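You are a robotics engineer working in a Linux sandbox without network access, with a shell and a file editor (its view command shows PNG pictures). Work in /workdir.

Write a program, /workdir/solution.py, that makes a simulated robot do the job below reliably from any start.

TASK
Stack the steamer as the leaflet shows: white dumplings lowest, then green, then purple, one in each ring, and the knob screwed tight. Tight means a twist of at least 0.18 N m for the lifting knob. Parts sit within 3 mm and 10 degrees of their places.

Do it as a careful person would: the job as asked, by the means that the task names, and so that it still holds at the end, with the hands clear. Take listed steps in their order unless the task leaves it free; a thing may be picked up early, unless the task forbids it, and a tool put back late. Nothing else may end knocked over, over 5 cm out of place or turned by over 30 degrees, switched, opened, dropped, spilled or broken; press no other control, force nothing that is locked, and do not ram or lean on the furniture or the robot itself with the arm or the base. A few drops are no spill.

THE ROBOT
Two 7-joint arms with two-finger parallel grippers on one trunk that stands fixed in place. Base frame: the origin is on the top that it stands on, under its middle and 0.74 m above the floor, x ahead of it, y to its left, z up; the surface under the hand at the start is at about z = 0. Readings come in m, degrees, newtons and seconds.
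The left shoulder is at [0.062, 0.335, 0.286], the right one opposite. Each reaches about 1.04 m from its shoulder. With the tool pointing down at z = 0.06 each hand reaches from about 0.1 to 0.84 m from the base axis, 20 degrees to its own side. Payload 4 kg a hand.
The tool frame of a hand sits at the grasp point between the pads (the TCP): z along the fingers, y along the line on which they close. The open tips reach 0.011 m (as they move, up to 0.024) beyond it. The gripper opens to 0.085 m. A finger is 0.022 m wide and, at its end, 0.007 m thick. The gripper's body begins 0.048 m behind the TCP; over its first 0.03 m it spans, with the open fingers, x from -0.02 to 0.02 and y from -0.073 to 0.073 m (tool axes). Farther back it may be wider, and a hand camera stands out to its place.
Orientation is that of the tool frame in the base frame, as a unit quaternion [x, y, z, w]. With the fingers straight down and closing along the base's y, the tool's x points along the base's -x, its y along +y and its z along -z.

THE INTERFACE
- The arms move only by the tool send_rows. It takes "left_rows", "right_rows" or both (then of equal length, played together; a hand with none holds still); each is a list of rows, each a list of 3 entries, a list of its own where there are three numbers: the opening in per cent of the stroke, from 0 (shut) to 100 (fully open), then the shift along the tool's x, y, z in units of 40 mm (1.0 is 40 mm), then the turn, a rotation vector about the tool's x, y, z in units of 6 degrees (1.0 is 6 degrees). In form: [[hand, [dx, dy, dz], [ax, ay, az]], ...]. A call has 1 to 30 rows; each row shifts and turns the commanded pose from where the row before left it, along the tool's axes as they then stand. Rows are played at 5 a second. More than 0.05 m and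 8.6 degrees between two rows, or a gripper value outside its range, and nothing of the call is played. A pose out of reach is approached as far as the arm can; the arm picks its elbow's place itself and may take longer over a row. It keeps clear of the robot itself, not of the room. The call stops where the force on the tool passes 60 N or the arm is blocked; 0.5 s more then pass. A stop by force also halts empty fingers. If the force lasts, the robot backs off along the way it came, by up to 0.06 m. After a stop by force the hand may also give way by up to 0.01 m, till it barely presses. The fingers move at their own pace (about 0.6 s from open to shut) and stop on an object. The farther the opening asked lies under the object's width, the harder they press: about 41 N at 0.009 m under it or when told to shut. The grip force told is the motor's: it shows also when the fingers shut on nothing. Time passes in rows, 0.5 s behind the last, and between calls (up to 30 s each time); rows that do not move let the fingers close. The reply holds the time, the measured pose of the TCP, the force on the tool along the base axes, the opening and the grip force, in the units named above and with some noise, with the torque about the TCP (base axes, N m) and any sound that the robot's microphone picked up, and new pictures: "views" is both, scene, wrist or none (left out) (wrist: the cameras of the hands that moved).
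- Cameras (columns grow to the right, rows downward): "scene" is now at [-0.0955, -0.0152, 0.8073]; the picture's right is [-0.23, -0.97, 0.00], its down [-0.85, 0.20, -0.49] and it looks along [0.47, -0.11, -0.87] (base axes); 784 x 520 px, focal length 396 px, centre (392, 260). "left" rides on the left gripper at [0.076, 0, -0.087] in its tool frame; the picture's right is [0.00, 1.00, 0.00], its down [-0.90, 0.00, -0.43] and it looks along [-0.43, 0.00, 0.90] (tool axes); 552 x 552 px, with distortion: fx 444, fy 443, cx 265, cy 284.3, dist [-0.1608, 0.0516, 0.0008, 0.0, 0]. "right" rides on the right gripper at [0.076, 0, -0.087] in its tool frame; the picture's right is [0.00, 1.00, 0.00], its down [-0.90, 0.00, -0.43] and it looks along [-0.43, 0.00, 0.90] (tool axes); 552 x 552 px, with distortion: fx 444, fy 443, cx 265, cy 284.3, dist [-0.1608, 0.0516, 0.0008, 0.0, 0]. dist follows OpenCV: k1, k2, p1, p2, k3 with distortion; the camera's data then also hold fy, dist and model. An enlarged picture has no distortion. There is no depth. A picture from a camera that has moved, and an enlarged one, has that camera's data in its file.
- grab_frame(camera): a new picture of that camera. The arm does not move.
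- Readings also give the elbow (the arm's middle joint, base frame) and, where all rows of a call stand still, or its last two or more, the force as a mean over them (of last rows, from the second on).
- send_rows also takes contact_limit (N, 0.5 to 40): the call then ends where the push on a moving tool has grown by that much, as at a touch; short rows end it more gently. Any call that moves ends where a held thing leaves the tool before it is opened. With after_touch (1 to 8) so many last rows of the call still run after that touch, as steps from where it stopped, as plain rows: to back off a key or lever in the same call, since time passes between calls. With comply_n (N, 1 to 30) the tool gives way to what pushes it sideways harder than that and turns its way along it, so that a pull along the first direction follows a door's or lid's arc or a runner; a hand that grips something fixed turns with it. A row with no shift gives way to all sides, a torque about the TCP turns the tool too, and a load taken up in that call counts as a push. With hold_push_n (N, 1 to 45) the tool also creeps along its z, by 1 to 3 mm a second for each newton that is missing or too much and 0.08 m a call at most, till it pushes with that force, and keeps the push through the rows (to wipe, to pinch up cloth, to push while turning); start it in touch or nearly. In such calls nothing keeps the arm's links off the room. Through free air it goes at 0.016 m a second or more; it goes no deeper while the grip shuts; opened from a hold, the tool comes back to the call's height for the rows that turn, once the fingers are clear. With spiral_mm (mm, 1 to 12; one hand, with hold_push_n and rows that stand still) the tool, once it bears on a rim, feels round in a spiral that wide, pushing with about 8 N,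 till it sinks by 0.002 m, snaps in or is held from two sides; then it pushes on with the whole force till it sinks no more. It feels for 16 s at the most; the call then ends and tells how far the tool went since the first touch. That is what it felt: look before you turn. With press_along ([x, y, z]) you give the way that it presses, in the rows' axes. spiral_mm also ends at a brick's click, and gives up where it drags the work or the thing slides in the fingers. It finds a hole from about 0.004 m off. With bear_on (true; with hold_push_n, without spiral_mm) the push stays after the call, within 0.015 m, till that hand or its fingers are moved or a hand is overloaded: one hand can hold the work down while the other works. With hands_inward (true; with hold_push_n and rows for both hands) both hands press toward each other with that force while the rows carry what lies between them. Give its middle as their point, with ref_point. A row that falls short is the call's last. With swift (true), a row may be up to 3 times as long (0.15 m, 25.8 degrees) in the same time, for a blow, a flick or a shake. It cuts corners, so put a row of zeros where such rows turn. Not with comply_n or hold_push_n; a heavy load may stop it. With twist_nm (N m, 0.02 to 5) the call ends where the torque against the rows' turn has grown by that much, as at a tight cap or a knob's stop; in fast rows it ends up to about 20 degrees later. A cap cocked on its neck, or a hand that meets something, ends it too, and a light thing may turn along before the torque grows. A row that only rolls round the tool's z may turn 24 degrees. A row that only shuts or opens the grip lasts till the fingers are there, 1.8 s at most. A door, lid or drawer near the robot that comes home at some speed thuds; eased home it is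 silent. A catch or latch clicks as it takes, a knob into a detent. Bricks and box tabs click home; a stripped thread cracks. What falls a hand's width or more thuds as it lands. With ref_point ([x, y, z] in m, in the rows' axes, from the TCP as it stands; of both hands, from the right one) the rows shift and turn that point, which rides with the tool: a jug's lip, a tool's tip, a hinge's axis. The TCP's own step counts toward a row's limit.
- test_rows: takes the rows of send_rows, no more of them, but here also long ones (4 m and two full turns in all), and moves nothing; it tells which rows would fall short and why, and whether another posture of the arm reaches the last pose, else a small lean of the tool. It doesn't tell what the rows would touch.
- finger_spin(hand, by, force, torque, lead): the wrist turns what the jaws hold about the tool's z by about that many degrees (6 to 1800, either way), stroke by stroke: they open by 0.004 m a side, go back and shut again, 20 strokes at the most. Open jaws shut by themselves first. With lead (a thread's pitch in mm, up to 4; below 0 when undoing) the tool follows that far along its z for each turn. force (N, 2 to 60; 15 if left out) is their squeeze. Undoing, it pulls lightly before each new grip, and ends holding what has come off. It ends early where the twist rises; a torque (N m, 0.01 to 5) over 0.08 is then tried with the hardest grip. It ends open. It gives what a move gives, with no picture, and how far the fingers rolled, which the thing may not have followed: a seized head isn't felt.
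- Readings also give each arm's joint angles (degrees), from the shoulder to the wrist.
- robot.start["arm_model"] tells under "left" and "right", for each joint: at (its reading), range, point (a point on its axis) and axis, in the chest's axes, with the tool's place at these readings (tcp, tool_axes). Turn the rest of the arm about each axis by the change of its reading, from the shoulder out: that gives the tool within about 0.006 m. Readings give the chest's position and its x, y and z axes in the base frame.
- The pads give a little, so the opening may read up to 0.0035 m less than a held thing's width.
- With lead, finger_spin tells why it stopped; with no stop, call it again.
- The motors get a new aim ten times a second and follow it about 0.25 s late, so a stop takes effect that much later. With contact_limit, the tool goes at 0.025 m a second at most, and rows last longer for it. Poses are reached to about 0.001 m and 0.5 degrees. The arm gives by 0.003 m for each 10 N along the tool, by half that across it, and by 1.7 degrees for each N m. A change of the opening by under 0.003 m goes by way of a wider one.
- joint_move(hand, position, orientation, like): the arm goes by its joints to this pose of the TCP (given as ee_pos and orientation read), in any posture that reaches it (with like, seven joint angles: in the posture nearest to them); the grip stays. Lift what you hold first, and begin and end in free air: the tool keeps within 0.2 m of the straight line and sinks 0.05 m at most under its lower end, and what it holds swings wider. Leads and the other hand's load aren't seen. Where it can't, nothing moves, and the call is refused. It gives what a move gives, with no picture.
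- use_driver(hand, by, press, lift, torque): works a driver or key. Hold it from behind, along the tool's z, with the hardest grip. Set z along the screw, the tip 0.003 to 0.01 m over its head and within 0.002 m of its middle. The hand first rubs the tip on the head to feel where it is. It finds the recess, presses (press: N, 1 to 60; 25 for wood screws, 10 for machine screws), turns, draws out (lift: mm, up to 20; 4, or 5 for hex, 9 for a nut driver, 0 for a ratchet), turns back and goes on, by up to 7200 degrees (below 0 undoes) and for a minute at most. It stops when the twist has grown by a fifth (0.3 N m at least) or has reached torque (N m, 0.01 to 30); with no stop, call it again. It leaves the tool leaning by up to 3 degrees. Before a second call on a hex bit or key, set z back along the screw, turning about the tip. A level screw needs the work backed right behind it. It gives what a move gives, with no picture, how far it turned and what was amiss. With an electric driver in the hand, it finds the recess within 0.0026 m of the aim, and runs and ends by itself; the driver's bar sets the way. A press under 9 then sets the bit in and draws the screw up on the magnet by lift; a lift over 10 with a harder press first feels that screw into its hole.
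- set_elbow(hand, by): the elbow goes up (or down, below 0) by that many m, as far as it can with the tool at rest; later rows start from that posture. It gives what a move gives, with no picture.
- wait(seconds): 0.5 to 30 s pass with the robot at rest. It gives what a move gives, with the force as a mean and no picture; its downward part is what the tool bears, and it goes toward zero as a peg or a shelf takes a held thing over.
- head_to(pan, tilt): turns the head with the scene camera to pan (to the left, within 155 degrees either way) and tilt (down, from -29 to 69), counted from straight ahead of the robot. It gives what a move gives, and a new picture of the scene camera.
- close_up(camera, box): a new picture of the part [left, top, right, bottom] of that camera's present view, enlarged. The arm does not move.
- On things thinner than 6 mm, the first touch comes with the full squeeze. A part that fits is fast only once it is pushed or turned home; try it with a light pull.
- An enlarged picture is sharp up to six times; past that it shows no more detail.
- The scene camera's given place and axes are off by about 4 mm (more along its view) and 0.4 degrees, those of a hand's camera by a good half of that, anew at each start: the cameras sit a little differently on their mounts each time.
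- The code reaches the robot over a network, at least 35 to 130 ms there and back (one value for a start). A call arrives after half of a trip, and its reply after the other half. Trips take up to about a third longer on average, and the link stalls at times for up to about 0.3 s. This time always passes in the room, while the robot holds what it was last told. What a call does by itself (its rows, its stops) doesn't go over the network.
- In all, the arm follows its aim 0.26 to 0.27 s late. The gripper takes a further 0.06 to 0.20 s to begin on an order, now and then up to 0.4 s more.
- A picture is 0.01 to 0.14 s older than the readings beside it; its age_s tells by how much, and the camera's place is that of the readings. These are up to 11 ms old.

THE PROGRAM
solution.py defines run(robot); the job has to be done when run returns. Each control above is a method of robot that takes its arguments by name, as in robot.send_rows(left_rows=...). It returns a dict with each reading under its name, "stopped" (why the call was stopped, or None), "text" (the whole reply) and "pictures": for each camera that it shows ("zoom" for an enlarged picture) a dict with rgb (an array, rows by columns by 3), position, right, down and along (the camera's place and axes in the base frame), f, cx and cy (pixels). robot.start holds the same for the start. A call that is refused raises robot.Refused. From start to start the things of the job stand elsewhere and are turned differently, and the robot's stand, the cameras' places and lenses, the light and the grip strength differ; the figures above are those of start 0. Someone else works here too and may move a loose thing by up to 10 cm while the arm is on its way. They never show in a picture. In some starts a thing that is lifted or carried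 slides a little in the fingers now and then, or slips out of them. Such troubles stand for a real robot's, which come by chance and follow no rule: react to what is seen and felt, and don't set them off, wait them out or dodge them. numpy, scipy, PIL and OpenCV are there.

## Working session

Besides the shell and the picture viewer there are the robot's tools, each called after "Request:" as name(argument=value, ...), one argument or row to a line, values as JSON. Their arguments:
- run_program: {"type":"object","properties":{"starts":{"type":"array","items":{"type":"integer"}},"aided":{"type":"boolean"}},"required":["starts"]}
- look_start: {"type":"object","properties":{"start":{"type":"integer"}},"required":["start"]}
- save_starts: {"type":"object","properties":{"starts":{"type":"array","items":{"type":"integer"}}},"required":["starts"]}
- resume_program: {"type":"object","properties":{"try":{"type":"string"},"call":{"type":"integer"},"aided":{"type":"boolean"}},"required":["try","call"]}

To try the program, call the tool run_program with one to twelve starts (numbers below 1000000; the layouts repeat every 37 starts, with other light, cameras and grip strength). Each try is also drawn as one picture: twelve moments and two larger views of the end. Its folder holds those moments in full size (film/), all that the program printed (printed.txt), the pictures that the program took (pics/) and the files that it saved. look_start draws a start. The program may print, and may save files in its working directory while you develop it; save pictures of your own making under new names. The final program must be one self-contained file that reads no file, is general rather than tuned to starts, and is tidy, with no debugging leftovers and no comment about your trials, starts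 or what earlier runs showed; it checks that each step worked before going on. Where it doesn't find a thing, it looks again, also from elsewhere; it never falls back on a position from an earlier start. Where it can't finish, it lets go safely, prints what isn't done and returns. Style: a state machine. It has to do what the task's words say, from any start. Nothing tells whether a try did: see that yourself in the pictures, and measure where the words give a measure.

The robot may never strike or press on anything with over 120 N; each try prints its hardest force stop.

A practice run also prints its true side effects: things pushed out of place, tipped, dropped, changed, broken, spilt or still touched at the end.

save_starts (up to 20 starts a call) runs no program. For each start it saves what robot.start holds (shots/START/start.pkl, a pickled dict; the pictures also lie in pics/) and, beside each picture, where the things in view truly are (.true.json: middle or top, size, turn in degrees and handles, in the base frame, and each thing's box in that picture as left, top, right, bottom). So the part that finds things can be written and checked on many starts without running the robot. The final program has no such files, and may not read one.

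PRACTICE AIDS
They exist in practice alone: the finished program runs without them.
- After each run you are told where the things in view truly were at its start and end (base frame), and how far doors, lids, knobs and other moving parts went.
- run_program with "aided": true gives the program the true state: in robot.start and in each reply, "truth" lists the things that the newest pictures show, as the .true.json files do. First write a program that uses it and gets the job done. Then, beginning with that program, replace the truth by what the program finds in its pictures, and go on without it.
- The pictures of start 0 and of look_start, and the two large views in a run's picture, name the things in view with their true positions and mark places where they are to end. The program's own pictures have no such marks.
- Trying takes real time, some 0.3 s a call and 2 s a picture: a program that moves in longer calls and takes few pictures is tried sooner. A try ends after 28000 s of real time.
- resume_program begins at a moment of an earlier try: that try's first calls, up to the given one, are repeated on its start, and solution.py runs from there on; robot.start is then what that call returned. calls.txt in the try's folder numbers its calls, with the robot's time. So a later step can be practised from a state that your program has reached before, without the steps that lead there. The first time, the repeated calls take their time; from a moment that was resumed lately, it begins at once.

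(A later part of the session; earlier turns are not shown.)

```bash
cd /workdir && cat src/5_plan.py src/6_body.py
```

```text
# ---------------------------------------------------------------- the planner

TRAVEL_HEIGHT = 0.25        # of the TCP, clear of the rod
OVER_ROD = ROD_TOP + 0.025  # of a carried part's base
AZIMUTHS = np.arange(0.0, 360.0, 15.0)


@dataclass
class Obstacles:
    balls: np.ndarray = ()      # x, y, z, radius
    drums: np.ndarray = ()      # x, y, radius, bottom, top
    boxes: list = ()

    def gap(self, spheres):
        """The least distance from each set of (n, ..., 4) spheres to any obstacle."""
        flat = spheres.reshape(-1, 4).astype(np.float32)
        gap = np.ones(len(flat), np.float32)
        low, high = flat[:, :3].min(0) - 0.12, flat[:, :3].max(0) + 0.12
        x, y, z = np.ascontiguousarray(flat[:, :3].T)
        for *centre, radius in np.asarray(self.balls, np.float32):
            if (centre > low - radius).all() and (centre < high + radius).all():
                distance = np.sqrt((x - centre[0]) ** 2 + (y - centre[1]) ** 2 + (z - centre[2]) ** 2)
                np.minimum(gap, distance - radius, out=gap)
        for cx, cy, radius, bottom, top in np.asarray(self.drums, np.float32):
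            out, over = np.hypot(x - cx, y - cy) - radius, np.maximum(z - top, bottom - z)
            distance = np.hypot(np.maximum(out, 0), np.maximum(over, 0)) + np.minimum(np.maximum(out, over), 0)
            np.minimum(gap, distance, out=gap)
        for box in self.boxes:
            np.minimum(gap, box.distance(flat[:, :3]), out=gap)
        return (gap - flat[:, 3]).reshape(len(spheres), -1).min(1)


def shortfall(gap, least, wanted):
    """What a gap costs: nothing from `wanted` up, 1 at `least`, and no way below that."""
    return np.where(gap < least, np.inf, np.maximum((wanted - gap) / (wanted - least), 0) ** 2)


@dataclass
class Leg:
    """A stretch of a route, for each of n candidates.

    `near` ones are slow and may pass close.  `parts` stands in for the planner's own.
    """

    poses: np.ndarray
    opening: float
    near: bool
    load: np.ndarray = field(default_factory=lambda: np.zeros((0, 4)))
    parts: Obstacles = None


@dataclass
class Route:
    cost: float
    legs: list              # each leg's poses, as (m, 5)
    joints: np.ndarray      # the posture at its end
    choice: int             # which goal it leads to


def straight(start, end, steps):
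    share = np.linspace(0, 1, steps + 1)[1:, None]
    return start[..., None, :] * (1 - share) + end[..., None, :] * share


def swung(start, end, steps, pivot):
    """Like `straight`, but round the upright line through `pivot`."""
    poses = straight(start, end, steps)
    polar = [np.stack([bearing(pose[:, :3] - pivot), apart(pose, pivot)], -1) for pose in (start, end)]
    angle, radius = np.moveaxis(straight(*polar, steps), -1, 0)
    poses[..., :2] = (pivot + radius[..., None] * heading(angle))[..., :2]
    return poses


def route_length(start, poses):
    """The way through (..., m, 5) poses from `start`, in full rows, as it adds up."""
    steps = np.diff(poses, axis=-2, prepend=np.broadcast_to(start, poses[..., :1, :].shape))
    return np.cumsum(np.maximum(np.linalg.norm(steps[..., :3], axis=-1) / 0.04,
                                np.linalg.norm(steps[..., 3:], axis=-1) / 8), -1)


class Planner:
    """Finds clear routes for one arm among things that stand still."""

    def __init__(self, arm, room, parts, robot):
        self.arm = arm
        self.parts = parts
        self.rims = Obstacles(boxes=room.rims())
        self.fixed = Obstacles(balls=robot, boxes=room.furniture())
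        self.pillar = Obstacles(balls=arm.pillar)

    def hand_cost(self, leg, rows):
        poses = leg.poses[rows]
        spheres = placed_spheres(np.vstack([hand_spheres(leg.opening), leg.load]),
                                 poses[..., :3], tool_axes(poses))
        fixed = np.minimum(self.fixed.gap(spheres), self.pillar.gap(spheres))
        parts = (leg.parts or self.parts).gap(spheres)
        if not leg.near:
            return 3 * shortfall(fixed, 0.012, 0.05) + 3 * shortfall(parts, 0.012, 0.035)
        body = spheres[..., FINGER_SPHERES:len(spheres[0, 0]) - len(leg.load), :]
        over_table = (body[..., 2] - body[..., 3]).min((1, 2))
        return (6 * shortfall(fixed, 0.003, 0.035) + 8 * shortfall(parts, 0.0, 0.012)
                + 8 * shortfall(self.rims.gap(spheres[:, -2:]), -0.008, 0.006)
                + shortfall(over_table, 0.012, 0.02))

    def arm_gap(self, points):
        links = self.arm.link_spheres(points)
        moving, fore = links[..., 1:, :], links[..., Arm.UPPER_SPHERES:, :]
        return np.minimum.reduce([self.fixed.gap(moving), self.parts.gap(moving), self.pillar.gap(fore)])

    def arm_cost(self, poses, points, least):
        upper = self.arm.link_spheres(points)[..., 1:Arm.UPPER_SPHERES, :]
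        hand = placed_spheres(hand_spheres(0.06)[FINGER_SPHERES::2], poses[..., :3], tool_axes(poses))
        own = (np.linalg.norm(hand[..., :, None, :3] - upper[..., None, :, :3], axis=-1)
               - hand[..., :, None, 3] - upper[..., None, :, 3]).min((1, 2, 3))
        return 6 * shortfall(self.arm_gap(points), least, 0.05) + 3 * shortfall(own, 0.01, 0.04)

    def routes(self, joints, start, goals, heights, opening, then=lambda goals: [],
               load=np.zeros((0, 4)), extra=0.0, keep=1):
        """The best clear routes from `start` to one of the `goals`, at most one to each goal.

        A route rises to one of `heights` if it starts lower, crosses, comes down on the goal, and
        goes on by the legs that `then` makes from the goals.  `extra` is each goal's own cost.
        """
        tail = then(goals)
        everyone = np.arange(len(goals))
        own_cost = extra + sum((self.hand_cost(leg, everyone) for leg in tail), np.zeros(len(goals)))
        choice, turn, height, curved = (np.array(column) for column in zip(*product(
            everyone, (-360, 0, 360), heights, (False, True))))
        ends = goals[choice]
        ends[:, 3] = start[3] + wrap(ends[:, 3] - start[3]) + turn
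        usable = np.isfinite(own_cost[choice]) & (np.abs(ends[:, 3] - start[3]) < 340)
        choice, ends, height, curved = choice[usable], ends[usable], height[usable], curved[usable]
        if not len(choice):
            return []

        starts = np.tile(start, (len(ends), 1))
        up, over = (at_height(poses, np.maximum(height, poses[:, 2])) for poses in (starts, ends))
        crossing = np.where(curved[:, None, None], swung(up, over, 18, self.arm.foot), straight(up, over, 18))
        head = [Leg(straight(starts, up, 4), opening, True), Leg(crossing, opening, False, load),
                Leg(straight(over, ends, 4), opening, True)]
        legs = head + then(ends)
        poses = np.concatenate([leg.poses for leg in legs], 1)

        postures, points, reached = self.arm.follow(np.tile(joints, (len(ends), 1)), poses)
        least = min(6, self.arm.margin(joints) - 1)
        cost = (own_cost[choice] + 0.03 * route_length(start, poses)[:, -1] + np.where(reached, 0, np.inf)
                + 4 * shortfall(self.arm.margin(postures).min(1), least, 22))

        # A hand or arm that is already too close to something must still be able to leave.
        least = min(0.012, self.arm_gap(self.arm.forward(joints[None])[2])[0] - 0.003)
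        stuck = np.isinf(self.hand_cost(Leg(start[None, None], opening, True), [0])[0])
        found, order = {}, np.argsort(cost)
        order = order[np.isfinite(cost[order])]
        for first in range(0, len(order), 12):
            rows = order[first:first + 12]
            if len(found) >= keep and sorted(r.cost for r in found.values())[keep - 1] < cost[rows[0]] + 0.3:
                break
            total = cost[rows] + self.arm_cost(poses[rows], points[rows], least)
            total += sum(self.hand_cost(leg, rows) for leg in head[int(stuck):])
            for row, value in zip(rows, total):
                if value < (found[choice[row]].cost if choice[row] in found else np.inf):
                    found[choice[row]] = Route(value, [leg.poses[row] for leg in legs],
                                               postures[row, -1], choice[row])
        return sorted(found.values(), key=lambda route: route.cost)[:keep]


@dataclass
class Hold:
    """How a part lies in a hand: its base in the tool's axes, the tilt of the hand at which it is
    upright, and how far the hand's azimuth is ahead of its yaw."""

    kind: Kind
    base: np.ndarray
    tilt: float
    turn: float = 0.0

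    def poses(self, place, azimuth):
        """The hand's poses that stand the part on `place`."""
        return pose_with(self.base, place, azimuth, self.tilt)

    def place(self, pose):
        return pose[:3] + tool_axes(pose) @ self.base

    def load(self):
        up = tool_axes(np.array([0, 0, 0, 0, self.tilt])).T
        if self.kind is not PLATE:
            return np.array([[*(self.base + 0.014 * up @ UP), 0.018]])
        rim = (0.064 * heading(np.arange(0, 360, 20)) + 0.008 * UP) @ up.T
        return np.column_stack([self.base + rim, np.full(len(rim), 0.009)])


def usual_hold(kind, tilt, turn=0.0):
    """The hold with the pads' low corner just over the part's base and its middle well between them."""
    side = 1 if tilt <= 0 else -1
    corner = np.array([side * PAD_HALF_WIDTH, 0, tip_reach(kind.width)])
    past_middle = side * PAD_HALF_WIDTH * (1 - abs(tilt) / 50) + (0.003 if kind is PLATE else 0)
    axes = tool_axes(np.array([0, 0, 0, 0, tilt]))
    return Hold(kind, corner - np.array([past_middle, 0, kind.foot]) @ axes, tilt, turn)


def hover_over(grips):
    """Where the hand looks at a part before it goes down to these grip poses."""
    return shifted(grips, 0.045 * UP - 0.05 * tool_axes(grips)[..., 2])


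def descent(kind, hovers):
    """The legs from the hover poses down to the grip."""
    grips = shifted(hovers, 0.05 * tool_axes(hovers)[..., 2] - 0.045 * UP)
    above = shifted(grips, 0.03 * UP)
    return [Leg(straight(hovers, above, 2), kind.gap, True), Leg(straight(above, grips, 3), kind.gap, True)]


def withdrawal(poses):
    """Where the hand goes after letting go: up, or back from the rod if it leans towards it."""
    back = np.where(poses[..., 4:5] > 30, 0.06, 0.0)
    return shifted(poses, (0.065 - back / 2) * UP - back * heading(poses[..., 3]))


def looking_at(point, azimuth, tilt, distance):
    """The poses from which a hand's camera has `point` in the middle of its picture."""
    return pose_with(sight_line(distance)[-1, :3], point, azimuth, tilt)


def sight_line(distance):
    """Small spheres along a hand camera's line of sight, in the tool's axes."""
    along = np.array([-np.sin(np.radians(CAMERA_LEAN)), 0, np.cos(np.radians(CAMERA_LEAN))])
    return chain(CAMERA_PLACE + 0.1 * along, CAMERA_PLACE + distance * along, [0.012] * 12)


# ---------------------------------------------------------------- the robot

class Slipped(Exception):
    """The held part has left the fingers."""


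class Hindered(Exception):
    """A move ended short of its goal."""


class Hand:
    """One arm with its gripper and camera, and the pose that it was last told to take."""

    def __init__(self, body, name):
        self.body = body
        self.name = name
        self.arm = Arm(body.robot.start, name)
        self.opening = STROKE
        self.rest = self.arm.rest_posture(0)
        self.parked = False
        self.calibrated = False
        self.aim_at(*self.frame)

    def reading(self, what):
        return np.array(self.body.readings[f"{self.name}_{what}"])

    @property
    def frame(self):
        return self.reading("ee_pos"), Rotation.from_quat(self.reading("orientation")).as_matrix()

    @property
    def pose(self):
        return pose_of(*self.frame)

    @property
    def joints(self):
        return np.radians(self.reading("joint angles"))

    def spheres(self):
        points = self.arm.forward(self.joints[None])[2][0]
        return np.vstack([placed_spheres(hand_spheres(float(self.reading("opening"))), *self.frame),
                          self.arm.link_spheres(points)])

    def aim_at(self, position, axes):
        self.aim_position, self.aim_axes = np.array(position), axes

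    def correct_aim(self):
        """Draw the remembered pose towards the measured one, which scatters round the true one."""
        position, axes = self.frame
        turn = Rotation.from_matrix(axes @ self.aim_axes.T).as_rotvec()
        if np.linalg.norm(position - self.aim_position) > 0.005 or np.linalg.norm(turn) > 0.025:
            self.aim_at(position, axes)
        else:
            self.aim_at(self.aim_position + 0.4 * (position - self.aim_position),
                        Rotation.from_rotvec(0.2 * turn).as_matrix() @ self.aim_axes)

    def sampled(self, legs, speed):
        """The poses, one for each row, that lead along the legs and ease in and out of each."""
        start, result = pose_of(self.aim_position, self.aim_axes), []
        for leg in legs:
            leg = np.array(leg, float).reshape(-1, 5)
            leg[:, 3] -= 360 * np.round((leg[0, 3] - start[3]) / 360)
            way = np.append(0, route_length(start, leg))
            if way[-1] < 0.02 and len(legs) > 1:
                continue
            full_rows = way[-1] * 0.2 / speed
            shares = np.ones(int(np.ceil(full_rows + 1)) if full_rows > 0.5 else 1)
            shares[[0, -1]] = 0.5
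            stops = np.cumsum(shares) / shares.sum() * way[-1]
            result.extend(np.column_stack([np.interp(stops, way, column) for column in np.vstack([start, leg]).T]))
            start = leg[-1]
        return result

    def rows_through(self, poses):
        position, axes, rows = self.aim_position, self.aim_axes, []
        for pose in poses:
            goal = tool_axes(pose)
            turn = Rotation.from_matrix(axes.T @ goal).as_rotvec(degrees=True)
            rows.append([100 * self.opening / STROKE, ((pose[:3] - position) @ axes / 0.04).tolist(),
                         (turn / 6).tolist()])
            position, axes = pose[:3], goal
        return rows

    def send(self, rows, **options):
        reply = self.body.call("send_rows", **{f"{self.name}_rows": rows}, **options)
        self.parked = False
        return reply["stopped"] or ("out of reach" if "out of reach" in reply["text"] else None)

    def move(self, *legs, speed=0.2, touch=None):
        """Go along the legs.  With `touch` (N), stop at a contact and return whether there was one."""
        poses = self.sampled(legs, speed)
        options = {} if touch is None else {"contact_limit": touch}
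        for first in range(0, len(poses), 30):
            part = poses[first:first + 30]
            stopped = self.send(self.rows_through(part), **options)
            if stopped:
                self.aim_at(*self.frame)
                if "left the tool" in stopped:
                    raise Slipped
                if touch is None or "as much as was asked" not in stopped:
                    raise Hindered(stopped)
                return True
            self.aim_at(part[-1][:3], tool_axes(part[-1]))
            self.correct_aim()
        return False

    def settle(self, pose, within=0.0006):
        """Go to a pose nearby, and again while the hand is off to the side."""
        for _ in range(4):
            self.move(pose, speed=0.08)
            if apart(self.pose, pose) < within:
                break

    def feel_down(self, pose, force, beyond=0.003):
        """Lower the hand to a little under a pose, slowly at the end.

        Returns how far over that pose it met something, or None.
        """
        near = shifted(pose, 0.005 * UP)
        touched = self.aim_position[2] > near[2] + 0.001 and self.move(near, speed=0.025, touch=force)
        touched = touched or self.move(shifted(pose, -beyond * UP), speed=0.007, touch=force)
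        return self.pose[2] - pose[2] if touched else None

    def in_reach(self, *legs):
        """Whether the robot itself expects to get through these legs."""
        poses = self.sampled(legs, 0.2)
        poses = poses[(len(poses) - 1) % (1 + len(poses) // 30)::1 + len(poses) // 30]
        return not poses or "fall short" not in self.body.call(
            "test_rows", **{f"{self.name}_rows": self.rows_through(poses)})["text"]

    def grip(self, opening):
        """Set the fingers, and return how far apart they end."""
        self.opening = opening
        self.send([[100 * opening / STROKE, [0, 0, 0], [0, 0, 0]]])
        return float(self.reading("opening"))

    def swing_to(self, joints):
        tcp, tool = (part[0] for part in self.arm.forward(joints[None])[:2])
        reply = self.body.call("joint_move", hand=self.name, position=tcp.tolist(),
                               orientation=Rotation.from_matrix(tool).as_quat().tolist(),
                               like=np.degrees(joints).tolist())
        self.aim_at(tcp, tool)
        self.correct_aim()
        if reply["stopped"]:
            raise Hindered(reply["stopped"])

    def rest_pose(self):
        return pose_of(*(part[0] for part in self.arm.forward(self.rest[None])[:2]))


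class Body:
    """The robot: its newest readings, its hands, and what is known of its cameras."""

    def __init__(self, robot):
        self.robot = robot
        self.readings = robot.start
        self.hands = [Hand(self, name) for name in HANDS]
        self.mounts = {camera: np.zeros(6) for camera in ("scene", *HANDS)}
        self.tints = {camera: np.zeros(3) for camera in ("scene", *HANDS)}

    def call(self, control, **arguments):
        reply = getattr(self.robot, control)(**arguments)
        if "left_ee_pos" in reply:
            self.readings = reply
        return reply

    def other(self, hand):
        return self.hands[1 - self.hands.index(hand)]

    def spheres(self):
        return np.vstack([TRUNK, *(part for hand in self.hands for part in (hand.arm.pillar, hand.spheres()))])

    def view(self, camera, picture, blinds=(), robot=None):
        return View(picture, self.mounts[camera], self.tints[camera],
                    self.spheres() if robot is None else robot, blinds)

    def look(self, hand, blinds=()):
        """A new view from a hand.  Its camera's place is reckoned from the TCP, by which the hand is led."""
        picture = self.call("grab_frame", camera=hand.name)["pictures"][hand.name]
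        position, axes = hand.frame
        return self.view(hand.name, {**picture, "position": position + axes @ CAMERA_PLACE}, blinds)

    def turn_head(self, pan, tilt, blinds=()):
        return self.view("scene", self.call("head_to", pan=pan, tilt=tilt)["pictures"]["scene"], blinds)

    def enlarge(self, camera, view, points):
        """An enlarged view of the part of `view` that holds these points, or `view` if they are outside."""
        pixels = view.project(points)
        half = np.max(np.ptp(pixels, axis=0) / view.size) * view.size / 2
        half = np.clip(half, view.size / 12, view.size / 2 - 1)
        middle = (pixels.min(0) + pixels.max(0)) / 2
        if (middle < 0).any() or (middle > view.size).any():
            return view
        middle = np.clip(middle, half, view.size - half)
        box = [int(round(edge)) for edge in (*(middle - half), *(middle + half))]
        picture = self.call("close_up", camera=camera, box=box)["pictures"]["zoom"]
        return self.view(camera, {**picture, "position": view.picture["position"]}, view.blinds)
```

```bash
cd /workdir && cat src/7_bench.py; sed -n 1,330p src/8_job.py
```

```text
# ---------------------------------------------------------------- what is known of the table

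def circle_round(centre, radius):
    return centre + radius * heading(np.arange(0.0, 360.0, 15.0))


def seat_height(kind, tier):
    """The height of a part's base in the finished stack."""
    plate = COLLAR_TOP + tier * TIER
    return plate + (PLATE_SKIN if kind in DUMPLINGS else HUB_HEIGHT if kind is SLEEVE else 0.0)


class Bench:
    """The room, the stand, the parts that are stacked on it and those that still lie about."""

    def __init__(self, room):
        self.room = room
        self.stand = None
        self.stacked = []
        self.loose = []

    def of_kind(self, kind):
        return [thing for thing in self.loose if thing.kind is kind]

    def still_loose(self, kind):
        return kind.count - sum(thing.kind is kind for thing in self.stacked)

    def steps_left(self):
        return [(kind, tier) for number, (kind, tier) in enumerate(STEPS)
                if sum(later is kind for later, _ in STEPS[number:]) <= self.still_loose(kind)]

    @property
    def tiers(self):
        return PLATE.count - self.still_loose(PLATE)

    @property
    def top_plate(self):
        return next((thing for thing in reversed(self.stacked) if thing.kind is PLATE), None)

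    def rings(self):
        plate = self.top_plate
        return plate.at + RING_CIRCLE * heading(plate.yaw + np.arange(0, 360, 90)) + PLATE_SKIN * UP

    def top_dumplings(self):
        return [thing for thing in self.stacked
                if thing.kind in DUMPLINGS and thing.at[2] > self.top_plate.at[2]]

    def free_rings(self):
        return np.array([ring for ring in self.rings()
                         if all(apart(ring, thing.at) > 0.02 for thing in self.top_dumplings())])

    def floor(self, point):
        """The height of whatever a part at this place stands on."""
        if self.stand is not None and apart(point, self.stand.at) < PLATE.radius:
            return STAND.height if self.top_plate is None else self.top_plate.at[2] + PLATE_SKIN
        return self.room.floor(point)

    def top_plate_seen(self, fit):
        """Carry the stack along to where its top plate is seen."""
        plate = self.top_plate
        middle, turn = plate.at * [1, 1, 0], wrap(fit.yaw - plate.yaw, 90)
        for thing in (self.stand, *self.stacked):
            thing.at = fit.at * [1, 1, 0] + about_z(turn) @ (thing.at - middle)
            thing.yaw += turn

    def read_top_tier(self, view, plate):
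        """List the dumplings and the sleeve that a view from above shows on the top plate."""
        tier = self.tiers - 1
        kind, level = DUMPLINGS[tier], self.top_plate.at[2]
        self.stacked = [thing for thing in self.stacked if thing.at[2] <= level]
        self.loose = [thing for thing in self.loose if apart(thing.at, self.stand.at) > PLATE.radius]
        holes = plate.at + plate.dots @ plate.axes.T
        for ring in self.rings():
            if (apart(holes, ring) < 0.015).sum() < 6:
                base, _, _ = fit_outline(view, kind, ring, span=0.009)
                (self.stacked if apart(base, ring) < 0.0024 else self.loose).append(Thing(kind, base))
        top = self.stand.at + (seat_height(SLEEVE, tier) + SLEEVE.height) * UP
        if view.sample(view.likeness("black"), circle_round(top, 0.0088)).mean() > 0.5:
            self.stacked.append(Thing(SLEEVE, top - SLEEVE.height * UP))

    def blinds(self, stack=True):
        """The leaflet, whose print looks like parts, and the stack, whose parts are not loose."""
        blinds = [self.room.leaflet.face()]
        if stack and self.stand is not None:
            top = STAND.height if self.top_plate is None else self.top_plate.at[2] + PLATE_SKIN
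            rim = circle_round(self.stand.at, STAND.radius + 0.002)
            blinds.append(np.vstack([rim, rim + top * UP]))
            rod = circle_round(self.stand.at, 0.008)
            blinds.append(np.vstack([rod, rod + ROD_TOP * UP]))
            for thing in self.stacked[-5:]:
                if thing.kind is not PLATE:
                    rim = circle_round(thing.at, thing.kind.radius + 0.002)
                    blinds.append(np.vstack([rim, rim + thing.kind.height * UP]))
        return blinds

    def obstacles(self, without=None, rod=True):
        balls, drums = [], []
        if self.stand is not None:
            top = STAND.height if self.top_plate is None else self.top_plate.at[2] - 0.002
            drums += [(*self.stand.at[:2], STAND.radius, 0, top), (*self.stand.at[:2], 0.012, 0, COLLAR_TOP - 0.004)]
            drums += [(*self.stand.at[:2], 0.0057, 0, ROD_TOP)] if rod else []
        for thing in self.loose + (self.top_dumplings() if self.top_plate else []):
            x, y, z = thing.at
            if thing is without:
                continue
            if thing.kind in DUMPLINGS:
                balls.append((x, y, z + 0.0105, 0.02))
            elif thing.kind is PLATE:
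                drums += [(x, y, PLATE.radius, 0, z + 0.006), (x, y, 0.011, 0, z + HUB_HEIGHT)]
            else:
                drums.append((x, y, thing.kind.radius, 0, z + thing.kind.height))
        return Obstacles(balls, drums)

    def take_in(self, view, centre, half_size, sure=True):
        """Bring the small loose parts up to date from a view.  Returns those that it shows.

        Only a `sure` view moves known parts and drops those whose places it shows empty.
        """
        shown = []
        for kind in SMALL:
            known = self.of_kind(kind)
            for _, base in find_small(view, self, kind, centre, half_size):
                if any(apart(base, plate.at) < PLATE.radius for plate in self.of_kind(PLATE)):
                    continue
                same = min((thing for thing in known if apart(thing.at, base) < 0.025),
                           key=lambda thing: apart(thing.at, base), default=None)
                if same is None:
                    same = Thing(kind, base)
                    self.loose.append(same)
                else:
                    known.remove(same)
                    same.at = base if sure else same.at
                shown.append(same)
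            for thing in known if sure else []:
                rim = circle_round(thing.at + 0.015 * UP, kind.radius + 0.01)
                if view.sample(view.clear, rim).mean() > 0.9 and colour_shares(view, kind, thing.at)[0] < 0.3:
                    self.loose.remove(thing)
        return shown

    def free_spots(self, kind):
        """Places in the middle of the table with room round them, best first."""
        middle = np.array([0.3, self.stand.at[1] / 2, 0.0])
        spots = level_grid(middle, 0.25, 0.02).reshape(-1, 3)
        probes = np.column_stack([spots + 0.002 * UP, np.full(len(spots), kind.radius)])[:, None]
        room = np.minimum.reduce([
            self.obstacles().gap(probes), Obstacles(boxes=self.room.rims()).gap(probes) + 0.025,
            Obstacles(balls=TRUNK, boxes=self.room.furniture()).gap(probes) - 0.04])
        order = np.argsort(apart(spots, middle) - 4 * np.minimum(room, 0.06))
        chosen = []
        for spot in spots[order[room[order] > 0.032]]:
            if len(chosen) < 6 and all(apart(spot, other) > 0.05 for other in chosen):
                chosen.append(spot + self.room.floor(spot) * UP)
        return np.array(chosen)


# ---------------------------------------------------------------- the job

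GOOD_COST = 4.5             # a route that costs less is taken without looking further
REST_COST = 2.5             # of going by way of the rest posture
ASIDE_COST = 11.0           # of first moving a part to a free spot
TIGHT_NM = 0.27


class State(Enum):
    LOOK_ROUND = auto()
    FIND_STAND = auto()
    CALIBRATE = auto()
    MEASURE_ROD = auto()
    TAKE_STOCK = auto()
    SEARCH = auto()
    CHOOSE = auto()
    APPROACH = auto()
    GRASP = auto()
    CARRY = auto()
    SET_IN_RING = auto()
    THREAD_ON = auto()
    SCREW_ON = auto()
    PUT_ASIDE = auto()
    INSPECT = auto()
    RECOVER = auto()
    GIVE_UP = auto()
    FINISH = auto()


class CannotFinish(Exception):
    """The job cannot go on; the argument says why."""


@dataclass
class Pick:
    """A plan to fetch one part: `aside` if it first has to be moved to a better place."""

    cost: float
    hand: Hand
    thing: Thing
    route: Route
    from_rest: bool
    aside: bool


class Job:
    """The state machine.  Each state is the method of its name and returns the next state."""

    def __init__(self, robot):
        self.body = Body(robot)
        self.bench = None
        self.survey = []        # the scene views taken with both arms at rest
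        self.landmarks = {}     # for each disc: the scene picture and the pixel that show its middle
        self.measured = set()   # the discs that a calibrated hand has seen
        self.tries = {}
        self.refused = []       # grips that did not work out
        self.pick = None
        self.hold = None
        self.goal = None        # the pose that stands the held part in its place
        self.hint = None        # where a missing part was last
        self.tight = False
        self.reason = ""

    def run(self, state=State.LOOK_ROUND):
        while state is not None:
            try:
                state = getattr(self, state.name.lower())()
            except (Slipped, Hindered, self.body.robot.Refused) as trouble:
                self.reason = str(trouble) or "a part slipped"
                state = State.RECOVER if state is not State.RECOVER else State.GIVE_UP
            except CannotFinish as trouble:
                self.reason, state = str(trouble), State.GIVE_UP

    def attempt(self, what, most):
        """Count a try at something within the present step, and give up after `most` of them."""
        key = what, len(self.bench.stacked) if self.bench else 0
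        self.tries[key] = self.tries.get(key, 0) + 1
        if self.tries[key] > most:
            raise CannotFinish(f"could not {what}")
        return self.tries[key]

    @property
    def step(self):
        return self.bench.steps_left()[0]

    @property
    def hand(self):
        return self.pick.hand

    # -- moving an empty hand

    def planner(self, hand, without=None, other_at_rest=True):
        other = self.body.other(hand)
        spheres = other.arm.spheres(other.rest, STROKE) if other_at_rest else other.spheres()
        return Planner(hand.arm, self.bench.room, self.bench.obstacles(without),
                       np.vstack([TRUNK, other.arm.pillar, spheres]))

    def park(self, hand):
        if hand.parked:
            return
        planner = self.planner(hand, other_at_rest=False)
        routes = planner.routes(hand.joints, hand.pose, hand.rest_pose()[None], (TRAVEL_HEIGHT, 0.35), hand.opening)
        if routes:
            hand.move(*routes[0].legs)
        else:
            hand.move(at_height(hand.pose, max(hand.pose[2], 0.33)))
        if np.degrees(np.abs(hand.joints - hand.rest).max()) > 12:
            hand.swing_to(hand.rest)
        hand.parked = True

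    def starts(self, hand):
        """Where a hand's next route may begin, as (from rest, joints, pose)."""
        here = [(False, hand.joints, hand.pose)]
        return here if hand.parked else here + [(True, hand.rest, hand.rest_pose())]

    def go_and_look(self, hands, goals, sight=np.zeros((0, 4)), extra=0.0):
        """Take the best of these hands to the best of the goals.  Returns that hand, or None."""
        options = []
        for hand in hands:
            for from_rest, joints, pose in self.starts(hand):
                routes = self.planner(hand).routes(
                    joints, pose, goals, (0.0, TRAVEL_HEIGHT, 0.33), STROKE,
                    lambda ends: [Leg(ends[:, None], STROKE, True, sight)], extra=extra)
                options += [(route.cost + REST_COST * from_rest, hand, from_rest, route) for route in routes]
                if routes and routes[0].cost < GOOD_COST:
                    break
        if not options:
            return None
        _, hand, from_rest, route = min(options, key=lambda option: option[0])
        self.set_out(hand, from_rest, STROKE)
        hand.move(*route.legs[:3])
        return hand

    def set_out(self, hand, from_rest, opening):
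        self.park(self.body.other(hand))
        if from_rest:
            self.park(hand)
        hand.opening = opening

    def ready_hands(self, place):
        """The hands with a calibrated camera, the handiest for that place first."""
        return sorted((hand for hand in self.body.hands if hand.calibrated),
                      key=lambda hand: apart(hand.arm.foot, place) + 0.15 * hand.parked)

    # -- getting to know the room

    def look_round(self):
        """Find the room's bounds, fold both arms away and photograph the table."""
        body = self.body
        views = [body.turn_head(pan, 62) for pan in (-22, 22)]
        ahead = level_grid(np.array([0.35, 0.0, 0.0]), 0.35, 0.005).reshape(-1, 3)
        body.tints["scene"] = wood_tint(views[0], ahead)
        self.bench = Bench(TableMap([body.view("scene", view.picture) for view in views]).room())
        furniture = Obstacles(boxes=self.bench.room.furniture())
        for hand in body.hands:
            postures = [hand.arm.rest_posture(outward) for outward in (30, 20, 10, 0, -10)]
            hand.rest = max(postures, key=lambda joints: min(
                furniture.gap(hand.arm.spheres(joints, STROKE)[None, :-13])[0], 0.05))
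        for hand in sorted(body.hands, key=lambda hand: -abs(hand.pose[1])):
            self.park(hand)
        table = level_grid(np.array([0.25, 0.0, 0.0]), 0.7, 0.005).reshape(-1, 3)
        for hand in body.hands:
            body.tints[hand.name] = wood_tint(body.look(hand), table[self.bench.room.on_table(table)])
        return State.FIND_STAND

    def scene_views(self, sway=0):
        """The whole table through the scene camera: each half, and that half enlarged."""
        room, views = self.bench.room, []
        for pan, edge in ((-22, room.right), (22, room.left)):
            view = self.body.turn_head(pan + sway, 62, self.bench.blinds())
            half = np.array([(x, y, 0.015) for x in (0.04, room.back - 0.08) for y in (-0.06 * np.sign(edge), edge)])
            views += [self.body.enlarge("scene", view, half), view]
        return views

    def find_stand(self):
        """Tell the plates from the stand's foot by their steam holes."""
        bench = self.bench
        again = self.attempt("find the stand and a plate", 3)
        bench.stand, bench.loose = None, []
        self.survey = self.scene_views(sway=(0, -15, 12)[again - 1])
        bare = []
        for middle in TableMap(self.survey).discs(bench.room):
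            middle[2] = bench.room.floor(middle)
            view = self.body.enlarge("scene", self.survey[-1], circle_round(middle, 0.09))
            plate = find_plate(view, middle, 0.02)
            if plate:
                thing = Thing(PLATE, plate.at, plate.yaw)
                bench.loose.append(thing)
            else:
                base, fit, _ = fit_outline(view, STAND, middle * [1, 1, 0], span=0.02)
                thing = Thing(STAND, base)
                bare.append((fit, thing))
            self.landmarks[thing] = view.picture, view.project(thing.at[None])
        if not bare or not bench.loose or (len(bare) > 1 and again < 3):
            return State.FIND_STAND
        bench.stand = max(bare, key=lambda entry: entry[0])[1]
        return State.CALIBRATE

    def calibrate(self):
        """Find how a hand's camera sits on its mount, from several views of one plate."""
        body, bench = self.body, self.bench
        again = self.attempt("calibrate a hand's camera", 3)
        plates = [bench.top_plate] if bench.top_plate else bench.of_kind(PLATE)
        hand, plate = min(product((hand for hand in body.hands if not hand.calibrated), plates),
                          key=lambda pair: abs(apart(pair[0].arm.foot, pair[1].at) - 0.42))
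        sightings, azimuths = [], []
        for tilt in (CAMERA_LEAN, 50, 0, 35, 12):
            same = np.array([sum(abs(wrap(azimuth - used)) < 50 for used in azimuths) for azimuth in AZIMUTHS])
            goals = looking_at(plate.at, AZIMUTHS, tilt, 0.24 + 0.03 * again)
            if not self.go_and_look([hand], goals, extra=np.where(same, np.inf, 0.0)):
                continue
            view = body.look(hand)
            fit = find_plate(view, plate.at, 0.11, free=True, least=40)
            if fit and all(apart(fit.at, earlier.at) < 0.015 for _, earlier in sightings):
                sightings.append((view, fit))
                azimuths.append(hand.pose[3])
                plate.at = np.append(fit.at[:2], plate.at[2])
            if len(sightings) == 3:
                break
        if len(sightings) < 2:
            return State.CALIBRATE if bench.top_plate else State.FIND_STAND
        mount, miss = calibrate_mount(sightings, plate.at[2])
        if miss > 3.5:
            return State.CALIBRATE
        body.mounts[hand.name], hand.calibrated = mount, True
        for thing, (view, _) in product(plates, reversed(sightings)):
            fit = find_plate(body.view(hand.name, view.picture), thing.at, 0.025)
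            if fit:
                thing.at, thing.yaw = fit.at, thing.yaw + wrap(fit.yaw - thing.yaw, 90)
                self.measured.add(thing)
        return State.CHOOSE if bench.top_plate else State.MEASURE_ROD

    def look_down_on_rod(self):
        """A view of the stand from straight over it, and the hand that took it."""
        stand = self.bench.stand
        goals = looking_at(stand.at + ROD_TOP * UP, AZIMUTHS, CAMERA_LEAN, 0.15)
        hand = self.go_and_look(self.ready_hands(stand.at), goals)
        if hand is None:
            raise CannotFinish("could not get a hand over the stand")
        return self.body.look(hand, self.bench.blinds(stack=False)), hand

    def measure_rod(self):
        """Find the bare rod's place by the stand's foot, and its yaw by its square section."""
        stand = self.bench.stand
        self.attempt("find the rod", 6)
        view, hand = self.look_down_on_rod()
        base, fit, _ = fit_outline(view, STAND, stand.at, span=0.03)
        if fit < 0.5:
            discs = [disc for disc in TableMap([view]).discs(self.bench.room)
                     if apart(disc, stand.at) < 0.13 and not find_plate(view, disc, 0.02)]
            if not discs:
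                return State.FIND_STAND
            stand.at = discs[0]
            return State.MEASURE_ROD
        stand.at = base
        if apart(view.position, base) > 0.02:
            return State.MEASURE_ROD
        hand.move(shifted(hand.pose, (base - view.position) * [1, 1, 0]), speed=0.08)
        top = circle_round(base + ROD_SHOULDER * UP, 0.015)
        middle, yaw, clearness = fit_rod(self.body.enlarge(hand.name, self.body.look(hand), top), base)
        if clearness < 0.35 or apart(middle, base) > 0.002:
            return State.MEASURE_ROD
        stand.at, stand.yaw = middle, yaw
        self.measured.add(stand)
        return State.TAKE_STOCK if self.landmarks else State.CHOOSE

    def take_stock(self):
        """Align the scene camera with what the hand has measured, and list the parts."""
        body, bench = self.body, self.bench
        sightings = [(*self.landmarks[thing], thing.at) for thing in self.measured if thing in self.landmarks]
        mount = align_mount(sightings)
        before = [View(self.landmarks[thing][0], mount).on_plane(self.landmarks[thing][1], thing.at)[0]
                  for thing in self.landmarks]
        if max(apart(place, thing.at) for place, thing in zip(before, self.landmarks) if thing in self.measured) < 0.004:
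            body.mounts["scene"] = mount
            for place, thing in zip(before, self.landmarks):
                thing.at = thing.at if thing in self.measured else place
        self.landmarks = {}
        bench.room = TableMap([body.view("scene", view.picture, robot=view.robot) for view in self.survey]).room()
        for view in self.survey[::2]:
            bench.take_in(body.view("scene", view.picture, bench.blinds(), view.robot),
                          np.array([0.35, 0.0, 0.0]), 0.85, sure=False)
        return State.CHOOSE

    def search(self):
        """Look for the parts of the next kind: with the head, then with a hand where the head cannot see."""
        body, bench = self.body, self.bench
        kind = self.step[0]
        again = self.attempt(f"find a {kind.name}", 4)
        cells = level_grid(np.array([0.35, 0.0, 0.015]), 0.85, 0.02).reshape(-1, 3)
        solid = Obstacles(np.vstack([TRUNK, *(hand.arm.pillar for hand in body.hands)]),
                          [(*bench.stand.at[:2], STAND.radius, 0, 1)], bench.room.furniture())
        cells = cells[bench.room.on_table(cells)]
        cells = cells[solid.gap(np.column_stack([cells, np.zeros(len(cells))])[:, None]) > 0.01]

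        def examine(camera, view, centre, half_size):
            if kind is PLATE:
                self.spot_plates(camera, view)
            bench.take_in(view, centre, half_size, sure=camera != "scene")
            around = np.stack([cells + 0.02 * heading(angle) for angle in (0, 90, 180, 270)])
            return cells[view.sample(view.clear, around).min(0) < 0.5]

        if again % 2:
            for view in self.scene_views()[::2]:
                cells = examine("scene", view, np.array([0.35, 0.0, 0.0]), 0.85)
        hint = bench.stand.at if self.hint is None else self.hint
        for _ in range(10):
            if len(bench.of_kind(kind)) >= 1 or not len(cells):
                break
            crowd = (apart(cells[:, None], cells[None]) < 0.12).sum(1)
            spot = cells[np.argmax(np.minimum(crowd, 40) / 40 - 2 * apart(cells, hint))]
            azimuth, tilt = (np.ravel(part) for part in np.meshgrid(AZIMUTHS[::2], (CAMERA_LEAN, 0, 50)))
            hand = self.go_and_look(self.ready_hands(spot), looking_at(spot, azimuth, tilt, 0.38),
                                    sight_line(0.33), extra=np.abs(tilt - CAMERA_LEAN) / 25)
            cells = cells[apart(cells, spot) > 0.04]
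            if hand:
                cells = examine(hand.name, body.look(hand, bench.blinds()), spot, 0.3)
        return State.CHOOSE

    def spot_plates(self, camera, view):
        bench = self.bench
        for middle in TableMap([view]).discs(bench.room):
            if all(apart(middle, thing.at) > 0.1 for thing in (bench.stand, *bench.of_kind(PLATE))):
                middle[2] = bench.room.floor(middle)
                bench.loose.append(Thing(PLATE, middle))

    # -- fetching a part

    def choose(self):
```

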